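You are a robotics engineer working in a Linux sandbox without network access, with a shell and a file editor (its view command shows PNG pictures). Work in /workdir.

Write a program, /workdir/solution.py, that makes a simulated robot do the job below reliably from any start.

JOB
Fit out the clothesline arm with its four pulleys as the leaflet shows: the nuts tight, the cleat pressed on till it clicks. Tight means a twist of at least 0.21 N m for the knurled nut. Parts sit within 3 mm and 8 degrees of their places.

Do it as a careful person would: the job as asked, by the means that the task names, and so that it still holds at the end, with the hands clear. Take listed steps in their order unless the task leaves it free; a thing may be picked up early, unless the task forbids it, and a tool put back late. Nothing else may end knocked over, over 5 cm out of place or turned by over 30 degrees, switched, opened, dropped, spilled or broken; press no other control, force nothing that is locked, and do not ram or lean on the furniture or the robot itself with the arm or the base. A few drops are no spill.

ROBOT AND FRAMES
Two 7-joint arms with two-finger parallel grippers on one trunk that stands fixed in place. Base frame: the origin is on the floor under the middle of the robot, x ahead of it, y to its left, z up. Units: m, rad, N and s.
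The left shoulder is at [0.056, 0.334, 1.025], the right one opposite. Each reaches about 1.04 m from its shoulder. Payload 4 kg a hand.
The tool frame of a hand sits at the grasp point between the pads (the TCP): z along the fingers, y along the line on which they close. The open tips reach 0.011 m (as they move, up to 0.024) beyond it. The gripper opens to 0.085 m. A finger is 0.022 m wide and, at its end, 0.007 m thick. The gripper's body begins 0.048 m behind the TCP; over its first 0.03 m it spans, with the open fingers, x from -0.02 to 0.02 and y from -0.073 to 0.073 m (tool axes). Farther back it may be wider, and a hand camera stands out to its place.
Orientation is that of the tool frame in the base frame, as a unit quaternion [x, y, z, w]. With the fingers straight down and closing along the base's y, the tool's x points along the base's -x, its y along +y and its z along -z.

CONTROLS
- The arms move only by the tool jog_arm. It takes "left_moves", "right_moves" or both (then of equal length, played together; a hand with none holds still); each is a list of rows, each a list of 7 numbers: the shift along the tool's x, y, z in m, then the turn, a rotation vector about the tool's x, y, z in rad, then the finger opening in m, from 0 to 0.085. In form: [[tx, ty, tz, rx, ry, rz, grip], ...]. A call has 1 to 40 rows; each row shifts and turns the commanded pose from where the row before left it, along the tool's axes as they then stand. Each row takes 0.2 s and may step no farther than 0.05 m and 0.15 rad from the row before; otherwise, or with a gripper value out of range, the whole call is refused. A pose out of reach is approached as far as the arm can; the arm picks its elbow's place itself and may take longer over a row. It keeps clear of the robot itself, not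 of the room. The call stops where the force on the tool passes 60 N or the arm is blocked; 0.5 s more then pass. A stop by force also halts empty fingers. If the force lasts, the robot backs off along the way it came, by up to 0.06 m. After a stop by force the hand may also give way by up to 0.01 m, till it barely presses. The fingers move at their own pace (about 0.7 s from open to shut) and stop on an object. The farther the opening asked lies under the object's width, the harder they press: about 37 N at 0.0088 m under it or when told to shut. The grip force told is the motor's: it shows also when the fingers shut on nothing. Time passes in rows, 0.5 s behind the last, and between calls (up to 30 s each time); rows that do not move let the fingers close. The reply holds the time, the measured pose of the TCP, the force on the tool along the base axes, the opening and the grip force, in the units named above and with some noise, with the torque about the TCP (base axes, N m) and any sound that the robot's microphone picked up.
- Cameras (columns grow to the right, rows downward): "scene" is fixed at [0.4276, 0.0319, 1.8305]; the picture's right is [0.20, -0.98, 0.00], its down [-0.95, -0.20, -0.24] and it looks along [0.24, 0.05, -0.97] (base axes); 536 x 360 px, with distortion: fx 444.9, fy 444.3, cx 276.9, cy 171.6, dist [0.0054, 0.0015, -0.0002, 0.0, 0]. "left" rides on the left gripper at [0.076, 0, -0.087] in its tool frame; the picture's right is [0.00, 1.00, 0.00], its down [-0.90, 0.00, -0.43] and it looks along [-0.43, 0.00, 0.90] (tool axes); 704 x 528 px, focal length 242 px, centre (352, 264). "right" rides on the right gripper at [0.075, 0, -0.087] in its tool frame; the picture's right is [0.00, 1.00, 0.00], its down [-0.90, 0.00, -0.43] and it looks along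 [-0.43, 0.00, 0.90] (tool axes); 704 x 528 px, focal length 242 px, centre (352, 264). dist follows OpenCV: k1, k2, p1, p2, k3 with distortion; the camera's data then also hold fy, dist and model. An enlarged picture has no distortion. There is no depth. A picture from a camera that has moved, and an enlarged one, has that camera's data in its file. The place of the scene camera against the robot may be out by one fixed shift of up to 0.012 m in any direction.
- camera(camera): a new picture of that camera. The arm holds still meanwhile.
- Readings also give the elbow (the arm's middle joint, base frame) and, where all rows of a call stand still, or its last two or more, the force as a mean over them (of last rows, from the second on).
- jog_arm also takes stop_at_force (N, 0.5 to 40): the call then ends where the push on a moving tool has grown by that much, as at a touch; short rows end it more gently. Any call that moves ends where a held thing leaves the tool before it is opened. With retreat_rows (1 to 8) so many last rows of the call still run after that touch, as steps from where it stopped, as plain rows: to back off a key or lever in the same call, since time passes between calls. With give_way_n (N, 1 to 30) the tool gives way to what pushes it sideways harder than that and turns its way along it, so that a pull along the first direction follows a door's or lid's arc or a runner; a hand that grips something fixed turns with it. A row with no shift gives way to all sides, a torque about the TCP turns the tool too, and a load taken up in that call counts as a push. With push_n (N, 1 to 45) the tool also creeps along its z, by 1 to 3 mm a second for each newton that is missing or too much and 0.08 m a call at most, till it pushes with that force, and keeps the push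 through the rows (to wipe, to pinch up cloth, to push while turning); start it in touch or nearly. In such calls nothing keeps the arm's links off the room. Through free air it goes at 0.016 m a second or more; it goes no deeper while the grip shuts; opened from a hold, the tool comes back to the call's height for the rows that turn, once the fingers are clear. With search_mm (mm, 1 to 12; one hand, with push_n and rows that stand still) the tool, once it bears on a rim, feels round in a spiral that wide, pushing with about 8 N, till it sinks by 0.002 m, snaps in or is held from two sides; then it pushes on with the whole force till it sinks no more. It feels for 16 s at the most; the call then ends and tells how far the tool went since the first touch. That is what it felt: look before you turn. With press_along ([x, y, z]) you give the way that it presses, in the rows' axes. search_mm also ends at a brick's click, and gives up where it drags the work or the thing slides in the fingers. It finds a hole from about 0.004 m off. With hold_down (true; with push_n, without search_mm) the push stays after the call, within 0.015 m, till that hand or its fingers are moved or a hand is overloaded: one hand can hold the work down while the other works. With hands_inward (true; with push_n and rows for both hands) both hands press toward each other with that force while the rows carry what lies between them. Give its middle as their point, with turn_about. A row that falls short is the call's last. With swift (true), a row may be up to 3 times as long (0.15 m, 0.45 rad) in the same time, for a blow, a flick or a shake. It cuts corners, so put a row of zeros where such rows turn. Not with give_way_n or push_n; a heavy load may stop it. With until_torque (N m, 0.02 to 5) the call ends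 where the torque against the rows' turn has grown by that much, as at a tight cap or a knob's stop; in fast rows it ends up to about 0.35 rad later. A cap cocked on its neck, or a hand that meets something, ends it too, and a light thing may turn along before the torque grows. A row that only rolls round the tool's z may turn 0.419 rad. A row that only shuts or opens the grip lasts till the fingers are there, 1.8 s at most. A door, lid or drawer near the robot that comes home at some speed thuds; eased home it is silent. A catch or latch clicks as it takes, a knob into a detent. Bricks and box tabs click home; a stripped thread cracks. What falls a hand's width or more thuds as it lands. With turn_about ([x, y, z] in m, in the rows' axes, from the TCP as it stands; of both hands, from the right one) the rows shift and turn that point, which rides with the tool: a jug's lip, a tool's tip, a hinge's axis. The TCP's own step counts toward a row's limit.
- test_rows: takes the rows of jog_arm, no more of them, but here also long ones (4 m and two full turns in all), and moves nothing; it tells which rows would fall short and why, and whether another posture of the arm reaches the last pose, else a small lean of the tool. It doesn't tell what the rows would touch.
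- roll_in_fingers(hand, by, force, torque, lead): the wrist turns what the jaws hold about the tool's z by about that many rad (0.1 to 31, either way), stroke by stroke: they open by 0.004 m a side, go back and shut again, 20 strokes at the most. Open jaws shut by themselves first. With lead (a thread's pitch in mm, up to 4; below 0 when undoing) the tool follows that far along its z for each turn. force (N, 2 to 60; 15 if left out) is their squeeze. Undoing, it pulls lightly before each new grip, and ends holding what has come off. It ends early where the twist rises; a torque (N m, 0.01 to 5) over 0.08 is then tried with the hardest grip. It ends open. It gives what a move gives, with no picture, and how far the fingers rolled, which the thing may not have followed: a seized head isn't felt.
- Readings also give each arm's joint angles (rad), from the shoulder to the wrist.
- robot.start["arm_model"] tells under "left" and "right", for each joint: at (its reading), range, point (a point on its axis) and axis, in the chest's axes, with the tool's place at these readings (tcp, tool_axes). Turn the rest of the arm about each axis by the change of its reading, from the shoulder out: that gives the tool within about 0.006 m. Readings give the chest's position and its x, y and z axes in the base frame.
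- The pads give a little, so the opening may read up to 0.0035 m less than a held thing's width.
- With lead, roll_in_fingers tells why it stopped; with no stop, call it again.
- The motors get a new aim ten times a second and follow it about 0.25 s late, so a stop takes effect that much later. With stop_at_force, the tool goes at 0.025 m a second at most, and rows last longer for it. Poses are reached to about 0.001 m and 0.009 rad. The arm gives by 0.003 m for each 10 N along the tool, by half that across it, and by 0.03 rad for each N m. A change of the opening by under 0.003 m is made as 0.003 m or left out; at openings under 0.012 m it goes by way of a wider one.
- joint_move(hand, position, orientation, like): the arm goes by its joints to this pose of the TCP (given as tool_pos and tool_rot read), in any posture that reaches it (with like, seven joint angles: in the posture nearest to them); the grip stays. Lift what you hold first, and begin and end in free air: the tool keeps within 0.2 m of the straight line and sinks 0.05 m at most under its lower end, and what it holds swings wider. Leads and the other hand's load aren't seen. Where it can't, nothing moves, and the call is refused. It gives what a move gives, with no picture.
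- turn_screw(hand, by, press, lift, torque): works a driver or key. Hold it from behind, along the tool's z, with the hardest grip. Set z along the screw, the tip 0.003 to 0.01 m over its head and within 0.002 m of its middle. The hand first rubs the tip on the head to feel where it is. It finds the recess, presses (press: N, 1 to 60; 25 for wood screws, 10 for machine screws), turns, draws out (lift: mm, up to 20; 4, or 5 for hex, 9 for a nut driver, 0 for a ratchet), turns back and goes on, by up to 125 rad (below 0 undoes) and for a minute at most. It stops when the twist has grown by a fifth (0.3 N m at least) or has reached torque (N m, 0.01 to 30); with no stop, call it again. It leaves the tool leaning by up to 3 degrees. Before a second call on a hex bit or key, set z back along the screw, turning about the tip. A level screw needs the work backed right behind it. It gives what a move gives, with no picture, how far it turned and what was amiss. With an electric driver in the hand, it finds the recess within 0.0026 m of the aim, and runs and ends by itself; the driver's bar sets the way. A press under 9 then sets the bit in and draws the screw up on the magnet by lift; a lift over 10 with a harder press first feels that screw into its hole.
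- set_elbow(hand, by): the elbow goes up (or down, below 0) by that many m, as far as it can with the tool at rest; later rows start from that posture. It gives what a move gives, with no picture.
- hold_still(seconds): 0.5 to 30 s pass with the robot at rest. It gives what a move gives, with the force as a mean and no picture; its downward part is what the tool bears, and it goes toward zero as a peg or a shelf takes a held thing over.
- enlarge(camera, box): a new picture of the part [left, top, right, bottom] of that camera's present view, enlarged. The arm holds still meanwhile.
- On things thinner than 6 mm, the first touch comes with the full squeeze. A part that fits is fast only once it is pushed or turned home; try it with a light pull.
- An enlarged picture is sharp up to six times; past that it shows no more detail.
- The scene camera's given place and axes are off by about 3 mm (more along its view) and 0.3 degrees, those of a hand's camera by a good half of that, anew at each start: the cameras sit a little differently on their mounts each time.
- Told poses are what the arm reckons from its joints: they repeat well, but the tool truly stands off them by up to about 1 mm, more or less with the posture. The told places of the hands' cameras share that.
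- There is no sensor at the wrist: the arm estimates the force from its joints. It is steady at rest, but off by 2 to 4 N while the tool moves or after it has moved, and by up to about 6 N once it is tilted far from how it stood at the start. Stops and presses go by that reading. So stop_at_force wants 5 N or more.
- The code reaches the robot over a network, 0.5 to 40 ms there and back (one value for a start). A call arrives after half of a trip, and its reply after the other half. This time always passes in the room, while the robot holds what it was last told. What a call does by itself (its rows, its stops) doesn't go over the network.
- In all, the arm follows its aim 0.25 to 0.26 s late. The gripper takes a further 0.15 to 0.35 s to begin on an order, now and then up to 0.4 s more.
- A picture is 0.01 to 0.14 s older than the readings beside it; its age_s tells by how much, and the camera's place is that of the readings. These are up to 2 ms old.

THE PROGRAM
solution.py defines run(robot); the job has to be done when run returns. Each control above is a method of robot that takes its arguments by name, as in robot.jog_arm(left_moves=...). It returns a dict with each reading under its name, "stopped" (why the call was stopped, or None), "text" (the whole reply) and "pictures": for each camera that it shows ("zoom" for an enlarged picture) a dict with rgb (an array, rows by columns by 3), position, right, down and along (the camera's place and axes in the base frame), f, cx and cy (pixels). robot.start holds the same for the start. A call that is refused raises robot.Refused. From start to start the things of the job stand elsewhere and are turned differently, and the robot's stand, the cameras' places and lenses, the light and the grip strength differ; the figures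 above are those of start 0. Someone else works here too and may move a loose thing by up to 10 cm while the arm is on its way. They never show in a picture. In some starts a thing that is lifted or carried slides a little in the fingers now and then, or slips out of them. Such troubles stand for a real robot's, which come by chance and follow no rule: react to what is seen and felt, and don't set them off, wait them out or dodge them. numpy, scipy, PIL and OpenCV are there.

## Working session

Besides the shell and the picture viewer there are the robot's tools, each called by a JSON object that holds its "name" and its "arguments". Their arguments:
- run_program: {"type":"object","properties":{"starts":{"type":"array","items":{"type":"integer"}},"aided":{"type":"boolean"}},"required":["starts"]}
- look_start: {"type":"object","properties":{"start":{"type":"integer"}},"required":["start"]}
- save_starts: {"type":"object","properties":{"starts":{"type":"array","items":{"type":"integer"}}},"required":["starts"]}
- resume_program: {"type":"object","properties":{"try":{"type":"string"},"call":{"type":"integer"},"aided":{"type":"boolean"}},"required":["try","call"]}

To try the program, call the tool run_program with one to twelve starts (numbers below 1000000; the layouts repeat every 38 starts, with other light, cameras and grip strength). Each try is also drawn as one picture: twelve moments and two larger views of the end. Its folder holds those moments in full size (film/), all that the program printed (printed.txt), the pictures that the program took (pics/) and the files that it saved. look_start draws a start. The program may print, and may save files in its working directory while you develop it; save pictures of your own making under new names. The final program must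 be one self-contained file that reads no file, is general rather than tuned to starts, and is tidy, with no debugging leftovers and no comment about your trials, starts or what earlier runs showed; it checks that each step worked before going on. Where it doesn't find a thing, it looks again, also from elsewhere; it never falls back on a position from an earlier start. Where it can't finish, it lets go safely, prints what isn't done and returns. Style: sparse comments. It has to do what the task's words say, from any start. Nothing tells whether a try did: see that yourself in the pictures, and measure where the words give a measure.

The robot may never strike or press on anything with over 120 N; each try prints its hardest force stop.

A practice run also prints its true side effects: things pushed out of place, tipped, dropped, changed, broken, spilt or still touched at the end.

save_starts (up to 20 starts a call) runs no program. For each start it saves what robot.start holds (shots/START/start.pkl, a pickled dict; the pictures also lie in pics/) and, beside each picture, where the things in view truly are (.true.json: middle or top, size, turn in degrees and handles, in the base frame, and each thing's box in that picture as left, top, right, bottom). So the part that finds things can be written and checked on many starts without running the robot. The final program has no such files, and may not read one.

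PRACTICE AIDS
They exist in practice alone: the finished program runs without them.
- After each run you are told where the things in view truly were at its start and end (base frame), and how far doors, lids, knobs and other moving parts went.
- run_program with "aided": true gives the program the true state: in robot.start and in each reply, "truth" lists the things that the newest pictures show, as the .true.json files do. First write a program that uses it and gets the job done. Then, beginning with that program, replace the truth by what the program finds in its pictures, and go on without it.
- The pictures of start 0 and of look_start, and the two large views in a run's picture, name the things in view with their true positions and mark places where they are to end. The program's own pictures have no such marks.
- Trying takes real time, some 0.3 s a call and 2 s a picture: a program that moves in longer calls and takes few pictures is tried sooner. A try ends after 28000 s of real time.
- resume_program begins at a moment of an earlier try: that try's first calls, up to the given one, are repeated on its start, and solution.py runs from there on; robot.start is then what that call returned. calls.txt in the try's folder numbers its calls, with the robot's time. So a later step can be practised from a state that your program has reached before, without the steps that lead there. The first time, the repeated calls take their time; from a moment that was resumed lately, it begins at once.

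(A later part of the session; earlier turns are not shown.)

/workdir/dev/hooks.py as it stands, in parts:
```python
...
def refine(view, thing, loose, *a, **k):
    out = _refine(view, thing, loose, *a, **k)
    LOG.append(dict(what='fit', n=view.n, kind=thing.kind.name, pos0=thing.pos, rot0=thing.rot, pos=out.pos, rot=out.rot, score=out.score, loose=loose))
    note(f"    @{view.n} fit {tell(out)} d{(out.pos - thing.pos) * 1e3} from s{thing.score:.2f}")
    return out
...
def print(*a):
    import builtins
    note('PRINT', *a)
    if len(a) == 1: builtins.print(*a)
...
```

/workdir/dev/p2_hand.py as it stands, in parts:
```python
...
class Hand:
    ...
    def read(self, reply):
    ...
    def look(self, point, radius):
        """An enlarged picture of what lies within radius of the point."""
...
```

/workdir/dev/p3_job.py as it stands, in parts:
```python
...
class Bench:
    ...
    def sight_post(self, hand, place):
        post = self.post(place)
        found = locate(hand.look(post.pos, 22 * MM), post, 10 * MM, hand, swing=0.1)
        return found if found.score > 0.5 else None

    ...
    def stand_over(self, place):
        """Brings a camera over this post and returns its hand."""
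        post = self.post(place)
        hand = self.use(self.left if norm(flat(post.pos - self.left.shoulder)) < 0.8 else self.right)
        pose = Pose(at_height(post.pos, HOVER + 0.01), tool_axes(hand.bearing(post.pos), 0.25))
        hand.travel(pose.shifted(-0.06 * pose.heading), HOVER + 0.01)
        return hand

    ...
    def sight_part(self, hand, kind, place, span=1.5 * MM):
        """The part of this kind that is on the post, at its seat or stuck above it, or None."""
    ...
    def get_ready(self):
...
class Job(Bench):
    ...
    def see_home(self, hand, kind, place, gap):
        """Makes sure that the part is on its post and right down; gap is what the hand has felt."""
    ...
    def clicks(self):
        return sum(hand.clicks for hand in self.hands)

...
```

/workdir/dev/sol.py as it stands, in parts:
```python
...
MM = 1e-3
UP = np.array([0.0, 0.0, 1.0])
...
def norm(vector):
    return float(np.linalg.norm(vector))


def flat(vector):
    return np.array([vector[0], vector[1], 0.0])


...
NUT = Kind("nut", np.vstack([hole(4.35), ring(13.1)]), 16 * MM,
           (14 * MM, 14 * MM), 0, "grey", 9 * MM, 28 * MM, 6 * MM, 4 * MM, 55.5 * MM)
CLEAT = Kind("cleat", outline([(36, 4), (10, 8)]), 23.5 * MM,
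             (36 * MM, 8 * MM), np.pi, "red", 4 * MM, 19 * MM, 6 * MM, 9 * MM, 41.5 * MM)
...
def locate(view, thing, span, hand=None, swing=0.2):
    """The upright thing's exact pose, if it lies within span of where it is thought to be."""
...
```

```bash
cd /workdir/dev && cat p3_job.py
```

```text
# ---------------------------------------------------------------- planning

LEANS = np.arange(0, 0.56, 0.05)


@dataclass(eq=False)
class Plan:
    hand: Hand
    thing: Thing
    lean: float
    crosswise: bool      # the jaws close along the thing's x axis
    take: float          # azimuths of the tool
    put: float
    cost: float

    @property
    def width(self):
        return jaw_width(self.thing.kind, self.crosswise)


def jaw_width(kind, crosswise):
    return 2 * kind.half[0] if crosswise else kind.width


def grasp_pose(thing, azimuth, lean, width):
    """With a lean the thing's axis runs near the pads' lowest corner, so that they meet all of it."""
    axes, aside = tool_axes(azimuth, lean), 7 * MM * min(1.0, lean / 0.3)
    anchor = thing.foot + (thing.kind.tips + (11 * MM - aside) * np.sin(lean)) * UP
    return Pose(anchor - axes @ (-aside, 0, fingertip(width)), axes)


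def clearance(points, obstacles):
    return min((float(thing.distance(points).min()) for thing in obstacles), default=1.0)


def best_azimuth(hand, thing, lean, crosswise, margin, obstacles):
    """The cost and the azimuth of the best way to have the thing between the jaws."""
    bearing, width = hand.bearing(thing.pos), jaw_width(thing.kind, crosswise)
    if thing.kind.period:
        offsets = wrap(thing.yaw + crosswise * np.pi / 2 + np.array([0, np.pi]) - bearing)
    else:
        offsets = np.radians(np.arange(-90, 91, 10))
    gripper = gripper_points(width + 2 * margin)
    near = [other for other in obstacles if other.distance(thing.foot) < 0.12]
    best = (np.inf, 0.0)
    for offset in offsets[np.abs(offsets) < 2.3]:
        pose = grasp_pose(thing, bearing + offset, lean, width)
        span = hand.span(pose)
        if span > REACH or hand.span(pose.at(TABLE + 0.085)) > STRETCH - 4 * MM:
            continue
        room = clearance(pose.pos + gripper @ pose.rot.T, near)
        if room > 0.5 * MM:
            cost = 0.2 * offset ** 2 + max(0, 6 - room / MM) + 40 * max(0, span - 0.69)
            best = min(best, (cost, bearing + offset))
    return best


def plan_move(hand, thing, goal, obstacles, leans, crosswise=False):
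    obstacles = [other for other in obstacles if other is not thing]
    plans = []
    for lean in leans:
        taking = best_azimuth(hand, thing, lean, crosswise, thing.kind.margin, obstacles)
        putting = best_azimuth(hand, goal, lean, crosswise, 3 * MM, obstacles)
        cost = taking[0] + putting[0] + 6 * lean + crosswise
        if np.isfinite(cost):
            plans.append(Plan(hand, thing, lean, crosswise, taking[1], putting[1], cost))
    return plans


def tool_pose_for(held, goal, azimuth):
    """Where the tool must be for the held thing to stand upright at goal, turned near azimuth."""
    level = Pose(goal.pos, held.rot.T)
    spin = azimuth - level.angles[0]
    if held.kind.period:
        spin = goal.yaw + np.round((spin - goal.yaw) / held.kind.period) * held.kind.period
    axes = turn(spin * UP) @ level.rot
    return Pose(goal.pos - axes @ held.pos, axes)


# ---------------------------------------------------------------- what is where

LEFT_SIDE, RIGHT_SIDE, MIDDLE = (0.62, 0.32), (0.62, -0.24), (0.64, 0.06)
ELSEWHERE = ((0.52, 0.46), (0.52, -0.38), (0.52, -0.02), (0.74, 0.40), (0.74, -0.30), (0.74, 0.12))


def places_of(kind):
    return (4,) if kind is CLEAT else (0, 1, 2, 3)


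class Bench:
    """Knows where the rail, the trays and the parts are, and finds them again."""

    def __init__(self, robot):
        self.left, self.right = self.hands = Hand(robot, "left"), Hand(robot, "right")
        self.rail, self.table_view = None, None
        self.trays, self.loose, self.fitted = [], [], []

    def use(self, hand):
        (self.right if hand is self.left else self.left).park()
        return hand

    def overview(self, station):
        x, y = station
        hand = self.use(self.left if y > 0 else self.right)
        hand.travel(Pose(np.array([x - 0.17, y, 1.05]), tool_axes(0.0, 0.35)), HOVER + 0.03)
        return hand.look(np.array([x, y, TABLE]), 0.24)

    def take_stock(self, station):
        view, centre, span = self.overview(station), np.array([*station, TABLE]), (0.25, 0.37)
        tray = match(view, TRAY, centre + TRAY.height * UP, span, 2 * MM, all_yaws(TRAY, np.radians(1.5)))[0]
        if tray.score > 0.6:
            self.trays = [other for other in self.trays if other.distance(tray.foot) > 0] + [tray]
        found = [thing for thing in scan_parts(view, centre, span) if not self.on_rail(thing)]
        unseen = [thing for thing in self.loose if not view.inside(view.project(thing.pos), 50)]
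        self.loose = found + [thing for thing in unseen if all(other.distance(thing.foot) > 0 for other in found)]

    def parts(self, kind):
        return [thing for thing in self.loose if thing.kind is kind]

    def search(self, kind):
        """Looks from one place after another till all the loose parts of this kind are seen."""
        wanted = sum((kind, place) not in self.fitted for place in places_of(kind))
        sides = (LEFT_SIDE, MIDDLE, RIGHT_SIDE)
        for count, station in enumerate((sides if kind in (BUSH, PULLEY) else sides[::-1]) + ELSEWHERE):
            self.take_stock(station)
            if len(self.parts(kind)) >= (wanted if count < 2 else 1):
                return

    def on_rail(self, thing):
        return any(norm(flat(thing.pos - self.seat(kind, place).pos)) < 0.025 for kind, place in self.fitted)

    def floor(self, point):
        return TRAY_FLOOR if any(tray.distance(at_height(point, TABLE)) < 0 for tray in self.trays) else TABLE

    def post(self, place):
        kind = PEG if place == 4 else STUD
        return upright(kind, at_height(self.rail.point(PLACES[place]), TABLE + kind.height), self.rail.yaw)

    def seat(self, kind, place):
        yaw = self.rail.yaw + (np.pi / 2 if kind is CLEAT else 0)
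        return upright(kind, at_height(self.rail.point(PLACES[place]), TABLE + kind.seat), yaw)

    def obstacles(self, but_place=None):
        x, y = TRAY.half[0] - 3 * MM, TRAY.half[1] - 3 * MM
        rims = [block(tray.point(*middle), half, tray.yaw) for tray in self.trays for side in (-1, 1)
                for middle, half in (((side * x, 0), (3 * MM, y)), ((0, side * y), (x, 3 * MM)))]
        rail = [block(self.rail.point(TUBE_MIDDLE), TUBE.half, self.rail.yaw),
                block(at_height(self.rail.point(-0.054), TABLE + 0.06), (0.002, 0.045), self.rail.yaw)]
        posts = [self.post(place) for place in range(5) if place != but_place]
        fitted = [self.seat(kind, place) for kind, place in self.fitted if place != but_place]
        return rims + rail + posts + fitted + self.loose

    def sight_post(self, hand, place):
        post = self.post(place)
        found = locate(hand.look(post.pos, 22 * MM), post, 10 * MM, hand, swing=0.1)
        return found if found.score > 0.5 else None

    def find_rail(self):
        """Finds the rail from high up, then takes its line from two studs seen closely."""
        before = self.rail
        for station in (MIDDLE, (0.60, 0.16), (0.66, -0.06)):
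            self.table_view = self.overview(station)
            for self.rail in scan_rail(self.table_view, np.array([*station, TABLE]), (0.22, 0.22), before):
                if self.align_rail():
                    return
        self.rail = before
        raise Trouble("the clothesline arm was not found")

    def stand_over(self, place):
        """Brings a camera over this post and returns its hand."""
        post = self.post(place)
        hand = self.use(self.left if norm(flat(post.pos - self.left.shoulder)) < 0.8 else self.right)
        pose = Pose(at_height(post.pos, HOVER + 0.01), tool_axes(hand.bearing(post.pos), 0.25))
        hand.travel(pose.shifted(-0.06 * pose.heading), HOVER + 0.01)
        return hand

    def align_rail(self):
        tips = {}
        for place in (0, 2, 1, 3):
            hand = self.stand_over(place)
            found = self.sight_post(hand, place) or self.sight_part(hand, NUT, place, 8 * MM)
            if found is not None:
                tips[place] = found.pos
            if len(tips) == 2:
                first, last = sorted(tips)
                along = flat(tips[last] - tips[first])
                if abs(norm(along) - PLACES[last] + PLACES[first]) > 3 * MM:
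                    return False
                origin = tips[first] - PLACES[first] * along / norm(along)
                self.rail = upright(TUBE, at_height(origin, TABLE + TUBE.height), np.arctan2(along[1], along[0]))
                return True
        return False

    def sight_part(self, hand, kind, place, span=1.5 * MM):
        """The part of this kind that is on the post, at its seat or stuck above it, or None."""
        seat = self.seat(kind, place)
        view = hand.look(seat.pos + 5 * MM * UP, max(kind.half) + 18 * MM)
        tries = []
        for above in np.arange(0, 17, 2.5) * MM:
            rough = match(view, kind, seat.pos + above * UP, span, 0.5 * MM, (seat.yaw,))[0]
            tries.append(refine(view, rough, (0.5, 0.5, 1), (0.03, 0.03), hand, reaches=(2.0, 1.4, 1.0, 0.6, 0.35)))
        found = max(tries, key=lambda thing: thing.score - 0.01 * abs(thing.pos[2] - seat.pos[2]) / MM)
        return found if found.score > 0.55 else None

    def get_ready(self):
        for hand, kind, side in ((self.right, NUT, RIGHT_SIDE), (self.left, PULLEY, LEFT_SIDE)):
            for attempt, aside in enumerate((0, 0, 0.1, -0.1)):
                self.take_stock((side[0], side[1] + aside))
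                targets = sorted(self.parts(kind), key=lambda thing: norm(thing.pos - hand.shoulder))
                if targets and calibrate(self.use(hand), targets[attempt % 2 % len(targets)]):
                    break
            else:
                raise Trouble(f"no {kind.name} was seen clearly")
            self.take_stock(side)
        self.find_rail()

    def spare_spot(self, kind):
        """A bare place on the table that both hands reach."""
        corner, shape, cell = np.array([0.36, -0.25]), (120, 170), 3 * MM
        edges, seen = self.table_view.slopes(corner, shape, cell, TABLE)
        bare = cv2.distanceTransform(((np.abs(edges) < 0.02 ** 2) & seen).astype(np.uint8), cv2.DIST_L2, 5) * cell
        spots = np.stack(np.broadcast_arrays(corner[0] + cell * np.arange(shape[0])[:, None],
                                             corner[1] + cell * np.arange(shape[1])[None], TABLE), -1)
        room = np.min([thing.distance(spots) for thing in self.obstacles() + self.trays], axis=0)
        far = np.max([np.linalg.norm((spots - hand.shoulder)[..., :2], axis=-1) for hand in self.hands], axis=0)
        merit = np.minimum(bare, 0.06) + np.minimum(room, 0.08) - 0.1 * np.abs(far - 0.6) - (far > 0.68)
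        best = spots[np.unravel_index(merit.argmax(), shape)]
        return upright(kind, best + kind.height * UP, self.seat(kind, 0).yaw)


# ---------------------------------------------------------------- the job

PITCH = 1.25 * MM
NUT_TORQUE = 0.33
STROKE = 4.6
FLANGE = 2 * MM
PUSHING_WIDTH = {BUSH: 16 * MM, PULLEY: 16 * MM, GUARD: 12 * MM, CLEAT: 0.0}


class Job(Bench):

    # ------------------------------------------------------------ gripping and carrying

    def grip(self, hand, thing, azimuth, lean, width):
        pose = grasp_pose(thing, azimuth, lean, width)
        hand.travel(pose.shifted((thing.kind.height - thing.kind.tips + 6 * MM) * UP), HOVER)
        hand.move(pose, step=0.005, stop_at_force=8)
        if hand.pose.pos[2] > pose.pos[2] + 2.5 * MM:
            raise Trouble(f"the fingers met something beside the {thing.kind.name}")
        hand.set_grip(0)
        if not -4.5 * MM < hand.width - width < 2.5 * MM:
            hand.set_grip(max(width, hand.width) + 10 * MM)
            raise Trouble(f"the {thing.kind.name} was not gripped")

    def plan_grip(self, thing, place, leans):
        """Readies the hand that best grips what stands at this place of the rail."""
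        plans = [plan for hand in self.hands
                 for plan in plan_move(hand, thing, thing, self.obstacles(but_place=place), leans)]
        if not plans:
            raise Trouble(f"the {thing.kind.name} is out of reach")
        plan = min(plans, key=lambda plan: plan.cost)
        self.use(plan.hand).grip = min(OPEN, plan.width + 2 * thing.kind.margin)
        return plan

    def take(self, plan):
        hand, thing, kind = self.use(plan.hand), plan.thing, plan.thing.kind
        thing.pos = at_height(thing.pos, self.floor(thing.pos) + kind.height)
        pose = grasp_pose(thing, plan.take, plan.lean, plan.width)
        hand.grip = min(OPEN, plan.width + 2 * kind.margin)
        hand.travel(pose.at(HOVER).shifted(-0.07 * pose.heading), HOVER)
        view = hand.look(thing.pos, max(kind.half) + 15 * MM)
        found = locate(view, thing, 12 * MM, hand)
        if found.score < 0.55 or not right_colour(view, found):
            raise Trouble(f"the {kind.name} is not where it was")
        azimuth = plan.take + wrap(found.yaw - thing.yaw)
        thing.pos, thing.rot = at_height(found.pos, thing.pos[2]), found.rot
        self.grip(hand, thing, azimuth, plan.lean, plan.width)
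        self.loose.remove(thing)
        hand.held = hand.carried(thing)
        hand.held.pos[1] = 0.0
        found = refine(hand.look(thing.pos, max(kind.half) + 8 * MM), hand.load, (0.7, 0.7, 0.5), hand=hand)
        hand.held = hand.carried(found)
        if found.score < 0.6:
            self.check_hold(hand)

    def check_hold(self, hand):
        """Looks how the load sits in the fingers by now."""
        load = hand.load
        view = hand.look(load.pos, max(load.kind.half) + 8 * MM)
        found = refine(view, load, (0.15, 0.15, 0.3), hand=hand)
        if found.score < max(0.6, 0.85 * load.score) or norm(found.pos - load.pos) > 0.6 * MM:
            tries = [refine(view, replace(load, pos=load.pos - drop * MM * UP), (1.5, 1.5, 2), (0.08, 0.08), hand,
                            reaches=(2.0, 1.4, 1.0, 0.6, 0.35)) for drop in (0, 2.5, 5, 7.5, 10)]
            found = max(tries + [found], key=lambda thing: thing.score)
        if found.score < 0.5:
            raise Trouble(f"the {load.kind.name} has slid in the fingers")
        hand.held = hand.carried(found)

    def carrying_height(self, hand):
        return CLEAR + hand.pose.pos[2] - hand.load.foot[2]

    def let_go(self, hand):
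        hand.set_grip(hand.width + 7 * MM)
        hand.held = None
        hand.rise(HOVER)

    def put_down(self, hand, goal, azimuth):
        hand.travel(tool_pose_for(hand.held, goal, azimuth).shifted(15 * MM * UP), self.carrying_height(hand), 0.03)
        self.check_hold(hand)
        hand.lower(tool_pose_for(hand.held, goal, azimuth), 5)
        self.let_go(hand)
        self.loose.append(goal)

    # ------------------------------------------------------------ mounting

    def thread_on(self, hand, place, azimuth):
        """Lowers the load onto its post till it meets something; returns the tool's pose at the seat."""
        kind = hand.held.kind
        for attempt in range(5):
            height = self.carrying_height(hand)
            pose = tool_pose_for(hand.held, self.seat(kind, place), azimuth)
            hand.travel(pose.at(height).shifted(-0.075 * pose.heading), height, 0.03)
            post = self.sight_post(hand, place)
            if post is None or norm(post.pos - self.post(place).pos) > 5 * MM:
                raise Trouble("the clothesline arm is not where it was")
            self.rail.pos += flat(post.pos - self.post(place).pos)
            self.check_hold(hand)
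            seat = self.seat(kind, place)
            pose = tool_pose_for(hand.held, seat, azimuth)
            entry = post.pos[2] - seat.foot[2] if kind is not GUARD else post.pos[2] - seat.pos[2] + 2.5 * MM
            hand.travel(pose.shifted((post.pos[2] - seat.foot[2] + 4 * MM) * UP), height, 0.025)
            self.check_hold(hand)
            pose = tool_pose_for(hand.held, seat, azimuth)
            hand.move(pose.at(hand.aim.pos[2] - MM))
            gap = hand.lower(pose, 6)
            print(kind.name, place, "gap", gap / MM, "entry", entry / MM, (hand.pose.pos - pose.pos) / MM)
            if gap < -3.5 * MM:
                raise Trouble(f"the {kind.name} found no seat")
            if gap < entry + (0.3 if kind is NUT else -2.5) * MM:
                return pose
        raise Trouble(f"the {kind.name} does not go onto its post")

    def push_home(self, hand, kind, place, above, firmly):
        """Presses on the part with both fingertips; returns how far above its seat it ends."""
        seat, width = self.seat(kind, place), PUSHING_WIDTH[kind]
        top = seat.foot + FLANGE * UP if kind is BUSH else seat.pos
        plans = []
        for other in self.hands:
            for lean in LEANS:
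                axes = tool_axes(other.bearing(top), lean)
                pose = Pose(top + 11 * MM * np.sin(lean) * UP - fingertip(width) * axes[:, 2], axes)
                if other.span(pose.shifted(0.02 * UP)) < REACH + 5 * MM:
                    plans.append((lean + 0.12 * (other is not hand), other, pose))
        if not plans:
            raise Trouble(f"the {kind.name} is out of reach")
        _, hand, pose = min(plans, key=lambda plan: plan[0])
        self.use(hand).set_grip(width)
        hand.travel(pose.shifted((max(above, 0) + 5 * MM) * UP), HOVER)
        gap = hand.lower(pose, 36)
        if firmly and (gap > MM or kind is CLEAT):
            gap = hand.bear_down(pose.shifted(-2 * MM * UP), 52) - 2 * MM
        hand.rise(HOVER)
        return gap

    def see_home(self, hand, kind, place, gap):
        """Makes sure that the part is on its post and right down; gap is what the hand has felt."""
        for attempt in range(4):
            found, seat = self.sight_part(hand, kind, place), self.seat(kind, place)
            if found is None:
                raise Trouble(f"the {kind.name} did not stay on its post")
            above = found.pos[2] - seat.pos[2] + 0.5 * max(kind.half) * norm(found.rot[:2, 2])
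            print("above", above / MM, "gap", gap / MM, "clicks", self.clicks())
            if gap < 1.3 * MM and above < 2.8 * MM and (kind is not CLEAT or self.clicks()):
                return
            if kind is NUT or attempt == 3:
                raise Unfinished(f"the {kind.name} does not go home")
            gap = self.push_home(hand, kind, place, max(above, gap), firmly=attempt > 0)
            hand = self.stand_over(place)

    def clicks(self):
        return sum(hand.clicks for hand in self.hands)

    def mount(self, plan, place):
        hand, kind = plan.hand, plan.thing.kind
        for other in self.hands:
            other.clicks = 0
        pose = self.thread_on(hand, place, plan.put)
        if kind is NUT:
            self.run_down(hand, place)
            return self.tighten(hand, place)
        for force in (24, 32) if kind is CLEAT else ():
            if not self.clicks():
                hand.lower(pose, force)
        gap = hand.pose.pos[2] - pose.pos[2]
        self.let_go(hand)
        return self.see_home(hand, kind, place, gap)

    def run_down(self, hand, place):
        """Spins the nut most of the way down in long strokes."""
        firm, slack = NUT.width - 3 * MM, NUT.width + 8 * MM
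        to_go = 2 * np.pi * (STUD.height + NUT.height - NUT.seat - 1.6 * MM) / PITCH
        stroke = STROKE / 2 + wrap(hand.aim.angles[0] - hand.bearing(self.post(place).pos))
        hand.held = None
        while to_go > 1:
            stroke = min(stroke, to_go)
            to_go -= stroke
            back = min(STROKE, max(to_go, 3.0))
            rows = ([[0, 0, 0, 0, 0, 0, firm], [0, 0, PITCH * stroke / (2 * np.pi), 0, 0, 0, firm]]
                    + hand.turn_rows(stroke, firm) + [[0, 0, 0, 0, 0, 0, slack]] + hand.turn_rows(-back, slack))
            hand.grip = slack
            if hand.jog(rows)["stopped"]:
                break
            stroke = back

    def tighten(self, hand, place):
        """Turns the nut between the jaws on till it takes the torque."""
        for _ in range(5):
            reply = hand.roll_in_fingers(by=31, lead=PITCH / MM, torque=NUT_TORQUE)
            tight = "torque asked" in (reply["stopped"] or "")
            if tight:
                break
        hand.rise(HOVER)
        self.see_home(hand, NUT, place, 0.0)
        if not tight:
            raise Unfinished("a nut does not come tight")

    def take_up_again(self, kind, place):
        """Finishes a part that is on its post already; False if there is none."""
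        hand = self.stand_over(place)
        found = self.sight_part(hand, kind, place)
        if found is None:
            return False
        if kind is NUT:
            nut = upright(NUT, found.pos)
            plan = self.plan_grip(nut, place, (0.0,))
            self.grip(plan.hand, nut, plan.take, 0.0, NUT.width)
            self.tighten(plan.hand, place)
        else:
            self.see_home(hand, kind, place, 0.0)
        return True

    # ------------------------------------------------------------ the steps

    def bring_rail_near(self):
        """Drags the rail closer if some stud is out of reach for an upright hand."""
        studs = np.array([self.post(place).foot for place in range(4)])

        def farthest(shift):
            return np.min([np.linalg.norm((studs + shift - hand.shoulder)[:, :2], axis=1)
                           for hand in self.hands], axis=0).max()

        if farthest(np.zeros(3)) < 0.695:
            return
        corners = np.array([self.rail.point(x, y, -TUBE.height) for x, half in ((-0.056, 0.045), (0.313, 0.029))
                            for y in (-half, 0, half)])

        def cost(shift):
            swept = corners + np.linspace(0.3, 1, 5)[:, None, None] * shift
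            room = min((tray.distance(swept).min() for tray in self.trays), default=1.0)
            return norm(shift) + 30 * max(0, farthest(shift) - 0.68) + 5 * max(0, 8 * MM - room)

        shift = min((np.array([x, y, 0]) * MM for x in range(-160, 1, 5) for y in range(-60, 61, 5)), key=cost)
        handle = ([self.post(1)] + [self.seat(kind, 1) for kind, place in self.fitted if place == 1])[-1]
        plan = self.plan_grip(handle, 1, LEANS)
        hand = plan.hand
        self.grip(hand, handle, plan.take, plan.lean, plan.width)
        hand.move(hand.aim.shifted(shift), step=0.008)
        self.let_go(hand)
        self.find_rail()

    def try_to_fit(self, kind, place):
        self.bring_rail_near()
        if not self.parts(kind):
            raise Trouble(f"no loose {kind.name} is in sight")
        seat, obstacles = self.seat(kind, place), self.obstacles(but_place=place)

        def direct(parts):
            return [plan for hand in self.hands for thing in parts
                    for plan in plan_move(hand, thing, seat, obstacles, (0.0,) if kind is NUT else LEANS)]

        plans = direct(self.parts(kind))
        if not plans:
            spot = self.spare_spot(kind)
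            plans = [plan for hand in self.hands for thing in self.parts(kind) for crosswise in {False, kind is GUARD}
                     for plan in plan_move(hand, thing, spot, self.obstacles(), LEANS, crosswise)]
            if not plans or not direct([spot]):
                raise Trouble(f"no {kind.name} can be brought to its place")
            plan = min(plans, key=lambda plan: plan.cost)
            self.take(plan)
            self.put_down(plan.hand, spot, plan.put)
            plans = direct([spot])
        plan = min(plans, key=lambda plan: plan.cost)
        self.take(plan)
        self.mount(plan, place)

    def free_hands(self):
        """Sets down what is still held and lifts the hands off the work."""
        for hand in self.hands:
            if hand.held is not None and hand.width > 0.5 * min(hand.held.kind.half):
                spot = self.spare_spot(hand.held.kind)
                pose = tool_pose_for(hand.held, spot, hand.aim.angles[0])
                height = self.carrying_height(hand)
                hand.move(hand.aim.at(height + 0.01), pose.at(height + 0.01), pose.shifted(0.02 * UP), step=0.03)
                hand.lower(pose, 5)
                self.let_go(hand)
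            hand.held = None
            hand.rise(HOVER)

    def fit(self, kind, place):
        for attempts_left in range(5, -1, -1):
            try:
                if attempts_left == 5:
                    self.try_to_fit(kind, place)
                else:
                    self.find_rail()
                    if not self.take_up_again(kind, place):
                        self.search(kind)
                        self.try_to_fit(kind, place)
                self.fitted.append((kind, place))
                return
            except Trouble as trouble:
                if not attempts_left:
                    raise Unfinished(trouble) from trouble
                print(f"{trouble}; trying again")
                self.free_hands()


def run(robot):
    job = Job(robot)
    steps = [(kind, place) for kind in PARTS for place in places_of(kind)]
    try:
        job.get_ready()
        for kind, place in steps:
            job.fit(kind, place)
    except (Trouble, Unfinished, robot.Refused) as reason:
        missing = ", ".join(f"{kind.name} {place + 1}" for kind, place in steps if (kind, place) not in job.fitted)
        print(f"Stopped: {reason}. Not fitted: {missing}.")
    job.free_hands()
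    for hand in job.hands:
        hand.rise(HOVER + 0.08)
```

```bash
cd /workdir/dev && cat hooks.py mk.sh t10.py xlib.py state.py show.py; ls . ../runs
```

```text
# ---- development hooks
import pickle, time
np.set_printoptions(precision=2, suppress=True, linewidth=220)
LOG = []; T0 = time.time()
class Spy:
    def __init__(s, robot):
        s.r = robot; s.start = robot.start; s.Refused = robot.Refused; s.n = 0; s.last = robot.start; s.truth = robot.start.get('truth')
    def __getattr__(s, name):
        f = getattr(s.r, name)
        def call(**k):
            r = f(**k); s.n += 1; s.last = r
            if r.get('truth'): s.truth = r['truth']
            if name not in ('enlarge', 'camera'):
                side = k.get('hand') or ('left' if 'left_moves' in k else 'right')
                opts = {a: b for a, b in k.items() if not a.endswith('_moves') and a != 'hand'}
                extra = [l for l in r['text'].split('\n') if l and not l.startswith(('left_', 'right_', 'chest', 'clock', 'left joints', 'right joints', 'truth'))]
                note(f"  #{s.n} {name[:4]} {side[0]} n{len(k.get(side + '_moves', []))} t{r['clock']} r{time.time() - T0:.0f} p{np.array(r[side + '_tool_pos']) * 1e3} w{r[side + '_grip_width'] * 1e3:.1f} F{np.array(r[side + '_ft_force'])} T{np.array(r[side + '_ft_torque'])} q6 {r[side + '_joint angles'][5]:.2f} q7 {r[side + '_joint angles'][6]:.2f} {opts or ''} {(r['stopped'] or '')[:90]} {[l[:200] for l in extra if l != r['stopped']] or ''}")
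            return r
        return call
NOTES = []
def note(*a):
    NOTES.append(' '.join(str(x) for x in a))
def tell(t):
    tilt = np.degrees(np.arccos(np.clip(abs(t.rot[2, 2]), -1, 1)))
    return f"{t.kind.name} {t.pos * 1e3} yaw {np.degrees(t.yaw):.1f} tilt {tilt:.1f} s{t.score:.2f}"
_look = Hand.look
def look(self, point, radius):
    v = _look(self, point, radius); v.n = SPY.n
    LOG.append(dict(what='view', n=v.n, side=self.side, pos=v.pos, rot=v.rot, f=v.f, centre=v.centre, tpos=self.pose.pos, trot=self.pose.rot, width=self.width, truth=SPY.truth))
    return v
Hand.look = look
_refine = refine
def refine(view, thing, loose, *a, **k):
    out = _refine(view, thing, loose, *a, **k)
    LOG.append(dict(what='fit', n=view.n, kind=thing.kind.name, pos0=thing.pos, rot0=thing.rot, pos=out.pos, rot=out.rot, score=out.score, loose=loose))
    note(f"    @{view.n} fit {tell(out)} d{(out.pos - thing.pos) * 1e3} from s{thing.score:.2f}")
    return out
_calibrate = calibrate
def calibrate(hand, target):
    ok = _calibrate(hand, target)
    note('CAL', hand.side, ok, (hand.lens - LENS) * 1e3, Rotation.from_matrix(LENS_AXES.T @ hand.lens_axes).as_rotvec() * 1e3)
    return ok
_run = run
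def run(robot):
    global SPY
    SPY = Spy(robot)
    t0 = time.process_time()
    try:
        (DEV or _run)(SPY)
    except Exception:
        import traceback; print(traceback.format_exc()[-900:]); note(traceback.format_exc())
    note('cpu', time.process_time() - t0)
    note('TRUTH', [(t['name'][-6:], [int(round(c * 1e3)) for c in t['centre']], t['tilt']) for t in SPY.truth or []])
    open('notes.txt', 'w').write('\n'.join(NOTES) + '\n')
    pickle.dump(LOG, open('log.pkl', 'wb'))
DEV = None
def _wrap(name):
    f = getattr(Job, name)
    def g(self, *a, **k):
        txt = ' '.join(x.name if isinstance(x, Kind) else f"{x.hand.side} {tell(x.thing)} lean {x.lean:.2f} cross {x.crosswise} take {x.take:.2f} put {x.put:.2f} cost {x.cost:.1f}" if isinstance(x, Plan) else tell(x) if isinstance(x, Thing) else str(x) if isinstance(x, (int, float)) else '' for x in a)
        note(name.upper(), f'[{SPY.n}]', txt)
        if name == 'fit':
            LOG.append(dict(what='state', n=SPY.n, state=dump_state(self)))
        try:
            out = f(self, *a, **k)
        except Trouble as e:
            if not getattr(e, 'told', 0): note('TROUBLE', name, e); e.told = 1
            raise
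        if name == 'take_stock': note('  stock', [(t.kind.name[0:2], int(t.pos[0] * 1e3), int(t.pos[1] * 1e3), int(t.score * 100)) for t in self.trays + self.loose])
        if name == 'find_rail': note('  rail', tell(self.rail))
        if name in ('take', 'check_hold'):
            h = a[0].hand if name == 'take' else a[0]; note('  held', h.held.kind.name, h.held.pos * 1e3, Pose(0, h.held.rot.T).angles, f's{h.held.score:.2f} w{h.width * 1e3:.1f}')
        if isinstance(out, Thing): note('  ->', tell(out), Rotation.from_matrix(out.rot).as_rotvec())
        return out
    setattr(Job, name, g)
def dump_state(job):
    global T_
    T = lambda t: (t.kind.name, t.pos.tolist(), t.yaw)
    return dict(rail=T(job.rail), trays=[T(t) for t in job.trays], loose=[T(t) for t in job.loose], fitted=[(k.name, p) for k, p in job.fitted], cams=[(h.lens.tolist(), h.lens_axes.tolist(), {k: h.optics[k] for k in ('f', 'cx', 'cy')}) for h in job.hands])
for _n in ('fit', 'take', 'mount', 'put_down', 'take_stock', 'find_rail', 'check_hold', 'spare_spot', 'push_home', 'free_hands', 'sight_part', 'take_up_again'):
    _wrap(_n)
def print(*a):
    import builtins
    note('PRINT', *a)
    if len(a) == 1: builtins.print(*a)
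def restore(robot, st):
    K = {k.name: k for k in (BUSH, PULLEY, GUARD, NUT, CLEAT, TRAY, TUBE)}
    T = lambda t: upright(K[t[0]], t[1], t[2])
    robot.start = dict(robot.start)
    robot.start['pictures'] = {s: dict(c[2], rgb=np.zeros((528, 704, 3), np.uint8)) for s, c in zip(('left', 'right'), st['cams'])}
    job = Job(robot)
    job.rail = T(st['rail']); job.trays = [T(t) for t in st['trays']]; job.loose = [T(t) for t in st['loose']]
    job.fitted = [(K[k], p) for k, p in st['fitted']]
    for h, c in zip(job.hands, st['cams']):
        h.lens, h.lens_axes = np.array(c[0]), np.array(c[1]); h.grip = min(OPEN, h.width)
    return job
#!/bin/bash
# mk.sh [experiment]  -> solution.py with hooks;  mk.sh final -> without
cd /workdir/dev
if [ "$1" = final ]; then cat p1_vision.py p2_hand.py p3_job.py > ../solution.py; else cat p1_vision.py p2_hand.py p3_job.py hooks.py $1 > ../solution.py; fi
cat p1_vision.py p2_hand.py p3_job.py > sol.py
python3 -m pyflakes sol.py 2>/dev/null; python3 -c "import ast;ast.parse(open('/workdir/solution.py').read())"
from show import *
import time
for run in ('012_start7','012_start15','012_start0','012_start3'):
    r,log=load(run)
    L=open(r+'/notes.txt').read().split('\n')
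    st=[e for e in log if e['what']=='state']
    for l in L:
        if not l.startswith('INSPECT'): continue
        n=int(l.split('[')[1].split(']')[0])+1; name,place=l.split(']')[1].split(); place=int(place)
        e=[e for e in log if e['what']=='view' and e['n']==n][0]
        f0=[f for f in log if f['what']=='fit' and f['n']==n][0]
        v=view_of(r,e); h=hand_of(e); h.look=lambda *a:v
        out=[]
        K=[BUSH,PULLEY,GUARD,NUT,CLEAT]; k=KINDS[name]
        for kk in ([k]+([K[K.index(k)+1]] if K.index(k)<3 else [])):
            b=Bench.__new__(Bench); yaw=np.arctan2(f0['rot0'][1,0],f0['rot0'][0,0])
            b.seat=lambda kind,place:upright(kind,at_height(f0['pos0'],TABLE+kind.seat),yaw)
            t=time.time(); f=b.sight_part(h,kk,place)
            out.append(None if f is None else f"{kk.name} {(f.pos-b.seat(kk,0).pos)/MM} tilt {np.degrees(norm(f.rot[:2,2])):.1f} s{f.score:.2f} {time.time()-t:.1f}s")
        print(run[9:],n,name,place,out)
def near_truth(p):
    return [(t['name'][-4:], [int(round(c * 1e3)) for c in t['centre']], t['yaw'], t['tilt']) for t in SPY.truth if norm(flat(np.array(t['centre']) - p)) < 0.02]
def tiltfit(hand, t):
    g = refine(hand.look(t.pos, 35 * MM), t, (1, 1, 2), (0.1, 0.1), hand, reaches=(2, 1.4, 1, 0.6, 0.35))
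    return g
def over(job, place):
    seat, obstacles = job.seat(PULLEY, place), job.obstacles(but_place=place)
    plan = min((p for t in job.parts(PULLEY) for p in plan_move(job.left, t, seat, obstacles, LEANS)), key=lambda p: p.cost)
    job.take(plan); hand = plan.hand
    height = job.carrying_height(hand)
    pose = tool_pose_for(hand.held, seat, plan.put)
    hand.travel(pose.at(height).shifted(-0.075 * pose.heading), height, 0.03)
    post = job.sight_post(hand, place)
    job.rail.pos += flat(post.pos - job.post(place).pos)
    b = job.seat(BUSH, place); f = refine(hand.look(b.pos, 22 * MM), b, (1, 1, 0), hand=hand)
    print('bush off', (f.pos - b.pos) / MM, f.score)
    seat = job.seat(PULLEY, place)
    pose = tool_pose_for(hand.held, seat, plan.put)
    hand.travel(pose.shifted(31 * MM * UP), height, 0.025)
    return plan, hand, seat, pose
# state.py run n  -> prints STATE literal of the last state logged at or before call n
import sys,pickle,glob
r=sorted(glob.glob(f'/workdir/runs/*{sys.argv[1]}*'))[-1]
S=[e for e in pickle.load(open(r+'/log.pkl','rb')) if e['what']=='state' and e['n']<=int(sys.argv[2])][-1]
print('STATE =',repr(S['state']).replace('np.float64','float'))
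import pickle,sys,glob,importlib
from sol import *
from v0 import sheet
np.set_printoptions(precision=2,suppress=True,linewidth=200)
KINDS={k.name:k for k in globals().copy().values() if isinstance(k,Kind)}
def folder(r):
    return r if '/' in r else sorted(glob.glob(f'/workdir/runs/*{r}'))[-1]
def load(r):
    r=folder(r);log=pickle.load(open(r+'/log.pkl','rb'))
    files=sorted(glob.glob(r+'/pics/*_zoom.png'),key=lambda p:int(p.split('/')[-1].split('_')[0]))
    views=[e for e in log if e['what']=='view']
    for e,f in zip(views[::-1],files[::-1]): e['file']=f
    return r,log
def view_of(r,e,off=0):
    rgb=cv2.imread(e['file'])[...,::-1].copy()
    v=View(dict(rgb=rgb,f=e['f'],cx=e['centre'][0],cy=e['centre'][1]),e['pos'],e['rot']);v.n=e['n'];return v
def hand_of(e):
    h=Hand.__new__(Hand);h.pose=Pose(e['tpos'],e['trot']);h.width=e['width'];return h
def draw(im,v,t,col=(255,0,0)):
    for p in v.project(t.pos+t.kind.edges[:,:3]@t.rot.T):
        if abs(p).max()<3000: cv2.circle(im,(int(p[0]*8),int(p[1]*8)),10,col,-1,cv2.LINE_AA,3)
if __name__=='__main__':
    r,log=load(sys.argv[1]);cols=int(sys.argv[2]);sc=float(sys.argv[3]);want=[]
    for a in sys.argv[4:]:
        lo,_,hi=a.partition('-');want+=range(int(lo),int(hi or lo)+1)
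    ims=[]
    for e in log:
        if e['what']=='view' and e['n'] in want:
            v=view_of(r,e);im=v.rgb.copy();txt=str(e['n'])
            for f in log:
                if f['what']=='fit' and f['n']==e['n']:
                    draw(im,v,Thing(KINDS[f['kind']],f['pos'],f['rot']));txt+=f" {f['kind'][:3]}{f['score']:.2f}"
            cv2.putText(im,txt,(5,30),0,1,(255,255,0),2);ims.append(im)
    sheet(ims,'/tmp/a.png',cols,sc)
.:
base0.py
base1.py
e1.py
e2.py
e3.py
e4.py
geo.py
hooks.py
mk.sh
p1_vision.py
p2_hand.py
p3_job.py
show.py
sol.py
st.py
state.py
t1.py
t10.py
t2.py
t3.py
t4.py
t5.py
t6.py
t7.py
t8.py
t9.py
v0.py
x1.py
x2.py
x3.py
x4.py
x5.py
x6.py
x7.py
x8.py
xlib.py

../runs:
002_start0
003_start0
004_start0
005_start0
006_start1
006_start10
006_start11
006_start14
006_start15
006_start17
006_start18
006_start19
006_start3
006_start6
006_start7
006_start9
007_start0
007_start14
007_start7
008_start0
009_start7
010_start7
011_start7
012_start0
012_start15
012_start3
012_start7
013_start3
014_start3
015_start3
016_start3
017_start3
```

```bash
cd /workdir/dev && python3 - <<'E'
s=open('p3_job.py').read()
old=s[s.index("    def sight_part(self"):s.index("    def get_ready(self)")]
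new='''    def sight_part(self, hand, kind, place):
        """The part of this kind that is on the post, at its seat or stuck above it, or None."""
        seat = self.seat(kind, place)
        view = hand.look(seat.pos + 5 * MM * UP, max(kind.half) + 18 * MM)
        tries = [refine(view, replace(seat, pos=seat.pos + above * UP), (0.4, 0.4, 2), (0.03, 0.03), hand,
                        reaches=(2.0, 1.4, 1.0, 0.6, 0.35)) for above in np.arange(0, 17, 2.5) * MM]
        found = max(tries, key=lambda thing: thing.score - 0.05 * norm(flat(thing.pos - seat.pos)) / MM)
        return found if found.score > 0.55 else None

'''
s=s.replace(old,new)
s=s.replace('''        post = self.post(place)
        found = locate(hand.look(post.pos, 22 * MM), post, 10 * MM, hand, swing=0.1)
        return found if found.score > 0.5 else None
''','''        """The top of the post, or of the nut that hides it, or None."""
        post = self.post(place)
        view = hand.look(post.pos, 24 * MM)
        found = locate(view, self.seat(NUT, place) if (NUT, place) in self.fitted else post, 10 * MM, hand, swing=0.1)
        return found if found.score > 0.5 else None
''')
s=s.replace('''            hand = self.stand_over(place)
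            found = self.sight_post(hand, place) or self.sight_part(hand, NUT, place, 8 * MM)
''','''            found = self.sight_post(self.stand_over(place), place)
''')
open('p3_job.py','w').write(s)
E
./mk.sh; python3 t10.py
```

```text
7 60 bush 0 ['bush [-0.13  0.36  0.3 ] tilt 0.3 s0.81 0.2s', None]
7 91 bush 1 ['bush [ 0.2   0.23 -0.74] tilt 0.2 s0.78 0.2s', None]
7 107 bush 2 ['bush [ 0.19  0.23 -0.74] tilt 0.3 s0.78 0.2s', None]
7 123 bush 3 ['bush [ 0.03  0.1  -0.3 ] tilt 0.3 s0.73 0.2s', None]
7 140 pulley 0 ['pulley [ 0.17  0.09 -0.07] tilt 0.3 s0.85 0.2s', None]
7 158 pulley 1 ['pulley [ 0.21  0.61 -0.6 ] tilt 0.5 s0.83 0.2s', None]
7 174 pulley 2 ['pulley [ 0.18  0.07 -1.04] tilt 0.7 s0.90 0.2s', None]
7 192 pulley 3 ['pulley [ 0.48 -0.25 -2.1 ] tilt 0.6 s0.92 0.2s', None]
7 209 guard 0 ['guard [-0.26 -0.76 -0.47] tilt 3.5 s0.84 0.2s', None]
7 226 guard 1 ['guard [0.23 0.01 0.49] tilt 0.5 s0.78 0.2s', None]
7 242 guard 2 ['guard [0.   0.32 0.12] tilt 0.6 s0.80 0.2s', None]
7 258 guard 3 ['guard [ 0.   -0.01  0.67] tilt 0.4 s0.78 0.2s', None]
7 282 nut 0 ['nut [-0.71  1.57  0.42] tilt 0.5 s0.97 0.2s']
7 318 nut 1 ['nut [-1.03 -0.35  1.08] tilt 0.7 s0.96 0.2s']
7 342 nut 2 ['nut [-0.1   0.01  0.08] tilt 0.2 s0.94 0.2s']
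7 365 nut 3 ['nut [-0.44  0.24  1.49] tilt 0.5 s0.93 0.2s']
7 383 cleat 4 ['cleat [-0.08  0.56  1.62] tilt 2.7 s0.95 0.2s']
15 74 bush 0 ['bush [-0.11 -0.28 -0.03] tilt 0.3 s0.81 0.2s', None]
15 90 bush 1 ['bush [0.05 0.24 0.52] tilt 0.2 s0.80 0.2s', None]
15 107 bush 2 ['bush [ 0.24  0.28 -0.49] tilt 0.2 s0.86 0.2s', None]
15 124 bush 3 ['bush [ 0.22 -0.02  0.98] tilt 0.3 s0.90 0.2s', None]
15 130 bush 3 ['bush [ 0.46 -0.    1.45] tilt 0.3 s0.85 0.2s', None]
15 148 pulley 0 ['pulley [ 0.39 -0.71  4.08] tilt 0.6 s0.86 0.2s', None]
15 154 pulley 0 ['pulley [ 0.26 -0.53  3.5 ] tilt 0.4 s0.85 0.2s', None]
15 160 pulley 0 ['pulley [ 0.24 -0.64  0.9 ] tilt 0.6 s0.89 0.2s', None]
15 176 pulley 1 ['pulley [ 0.09 -0.66 -0.95] tilt 1.0 s0.88 0.2s', None]
15 194 pulley 2 ['pulley [ 0.92  0.08 -0.41] tilt 1.6 s0.90 0.2s', None]
15 212 pulley 3 ['pulley [ 1.36 -1.2   7.21] tilt 3.0 s0.61 0.3s', None]
0 72 bush 0 ['bush [-0.08 -0.32 -0.28] tilt 0.6 s0.77 0.2s', None]
0 88 bush 1 ['bush [-0.12 -0.72 -0.62] tilt 0.7 s0.77 0.2s', None]
0 104 bush 2 ['bush [ 0.1  -0.1   0.25] tilt 0.7 s0.78 0.2s', None]
0 120 bush 3 ['bush [-0.4  -0.82 -0.84] tilt 0.7 s0.83 0.2s', None]
0 138 pulley 0 ['pulley [ 0.15 -0.93 -1.7 ] tilt 0.9 s0.87 0.2s', None]
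0 156 pulley 1 ['pulley [ 0.15 -0.97 -1.79] tilt 0.9 s0.85 0.2s', None]
0 174 pulley 2 ['pulley [ 0.17 -0.42  8.58] tilt 1.0 s0.88 0.2s', None]
0 180 pulley 2 ['pulley [ 0.43 -0.76  6.92] tilt 8.4 s0.81 0.2s', None]
0 220 pulley 2 ['pulley [ 0.28 -1.99 19.9 ] tilt 1.8 s0.87 0.2s', None]
0 226 pulley 2 ['pulley [ 2.75 -0.29 15.4 ] tilt 8.0 s0.85 0.2s', None]
3 72 bush 0 ['bush [ 0.21  0.45 -0.65] tilt 0.3 s0.80 0.2s', None]
3 100 bush 1 ['bush [-0.17 -0.28 -0.19] tilt 0.2 s0.78 0.2s', None]
3 131 bush 2 ['bush [ 0.02 -0.19 -0.58] tilt 0.2 s0.78 0.2s', None]
3 147 bush 3 ['bush [-0.08 -0.4  -0.66] tilt 0.1 s0.78 0.2s', None]
3 165 pulley 0 ['pulley [ 0.04 -0.14  1.7 ] tilt 3.3 s0.81 0.2s', None]
3 171 pulley 0 ['pulley [ 0.04 -0.23  1.45] tilt 0.6 s0.87 0.2s', None]
3 189 pulley 1 ['pulley [0.47 0.26 9.46] tilt 5.5 s0.85 0.2s', None]
3 195 pulley 1 ['pulley [ 0.16  0.06 10.01] tilt 0.7 s0.83 0.2s', None]
3 201 pulley 1 ['pulley [0.17 0.38 5.92] tilt 0.3 s0.81 0.2s', None]
3 208 pulley 1 ['pulley [ 0.18  0.45 -0.24] tilt 0.1 s0.85 0.2s', None]
3 226 pulley 2 ['pulley [ 0.67 -0.23 -1.13] tilt 0.9 s0.85 0.2s', None]
3 244 pulley 3 ['pulley [ 0.27 -0.59  4.76] tilt 1.5 s0.86 0.2s', None]
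3 250 pulley 3 ['pulley [ 0.38 -0.75  5.71] tilt 2.0 s0.89 0.2s', None]
3 256 pulley 3 ['pulley [-0.   -0.81  3.96] tilt 7.1 s0.80 0.2s', None]
3 263 pulley 3 ['pulley [ 1.01 -0.42  2.23] tilt 7.1 s0.88 0.2s', None]
```

```bash
cd /workdir/dev && python3 - <<'E'
s=open('p3_job.py').read()
old=s[s.index("            above = found.pos[2] - seat.pos[2] + 0.5"):s.index("            if kind is NUT or attempt == 3")]
new='''            above = found.pos[2] - seat.pos[2]
            print("above", above / MM, "gap", gap / MM, "clicks", self.clicks())
            if above < 3.5 * MM and (self.clicks() if kind is CLEAT else gap < 1.3 * MM):
                return
'''
s=s.replace(old,new)
s=s.replace('''            self.see_home(hand, kind, place, 0.0)
        return True''','''            self.see_home(hand, kind, place, 2 * MM)
        return True''')
open('p3_job.py','w').write(s)
E
./mk.sh; grep -h "heard" ../runs/012_*/notes.txt | sed 's/.*heard/heard/' | cut -c1-150 | sort | uniq -c; grep -h "PRINT" ../runs/012_start7/notes.txt | cut -c1-150
```

```text
      1 heard: snap']
PRINT bush 0 gap -0.30139740588364106 entry 29.000000000000025 [-0.3   0.26 -0.3 ]
PRINT above 0.0001964342029249222 clicks 0
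PRINT the bush was not gripped; trying again
PRINT bush 1 gap -0.4715901646030751 entry 29.000000000000025 [ 0.97 -0.06 -0.47]
PRINT above -0.0007134186922522767 clicks 0
PRINT bush 2 gap -0.17968914615085207 entry 29.000000000000025 [ 0.33 -0.04 -0.18]
PRINT above -0.0006737178990081638 clicks 0
PRINT bush 3 gap -0.43152087127262817 entry 29.000000000000025 [ 0.11  0.08 -0.43]
PRINT above 0.00028398329936807354 clicks 0
PRINT pulley 0 gap 12.321581945044402 entry 27.000000000000025 [ 0.5  -0.35 12.32]
PRINT above 0.000344563770950046 clicks 0
PRINT pulley 1 gap 11.162588986566634 entry 27.000000000000025 [ 0.34  0.03 11.16]
PRINT above -0.00017159025275137463 clicks 0
PRINT pulley 2 gap -0.5237101794851595 entry 27.000000000000025 [ 0.85 -0.71 -0.52]
PRINT above -0.0005410113018377016 clicks 0
PRINT pulley 3 gap 8.323513567565888 entry 27.000000000000025 [-0.32 -0.38  8.32]
PRINT above -0.0017468767015883513 clicks 0
PRINT guard 0 gap -1.3170165289021485 entry 10.000000000000062 [-0.62 -0.16 -1.32]
PRINT above -0.0003970908025282549 clicks 0
PRINT guard 1 gap 0.680574037099646 entry 10.000000000000062 [ 0.25 -0.13  0.68]
PRINT above 0.0004122758334041965 clicks 0
PRINT guard 2 gap 0.47887899529053257 entry 10.000000000000062 [0.22 0.13 0.48]
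PRINT above -5.839284346309537e-05 clicks 0
PRINT guard 3 gap 0.6472248179695272 entry 10.000000000000062 [ 0.06 -0.18  0.65]
PRINT above 0.0009367414183143463 clicks 0
PRINT nut 0 gap 6.5859929288433205 entry 7.500000000000062 [-0.43  0.49  6.59]
PRINT above -0.0001511329302846809 tight True
PRINT nut 1 gap 6.4596536447364405 entry 7.500000000000062 [-0.    0.42  6.46]
PRINT above 0.0005764922007194251 tight True
PRINT nut 2 gap 7.082225135563558 entry 7.500000000000062 [-0.19 -0.04  7.08]
PRINT above 9.910104045895984e-05 tight True
PRINT nut 3 gap 7.049832888464502 entry 7.500000000000062 [-0.18  0.18  7.05]
PRINT above 0.0011967238614886133 tight True
PRINT cleat 4 gap 1.050772206169892 entry 10.000000000000009 [0.49 0.3  1.05]
PRINT above 0.000436418830507157 clicks 1
```

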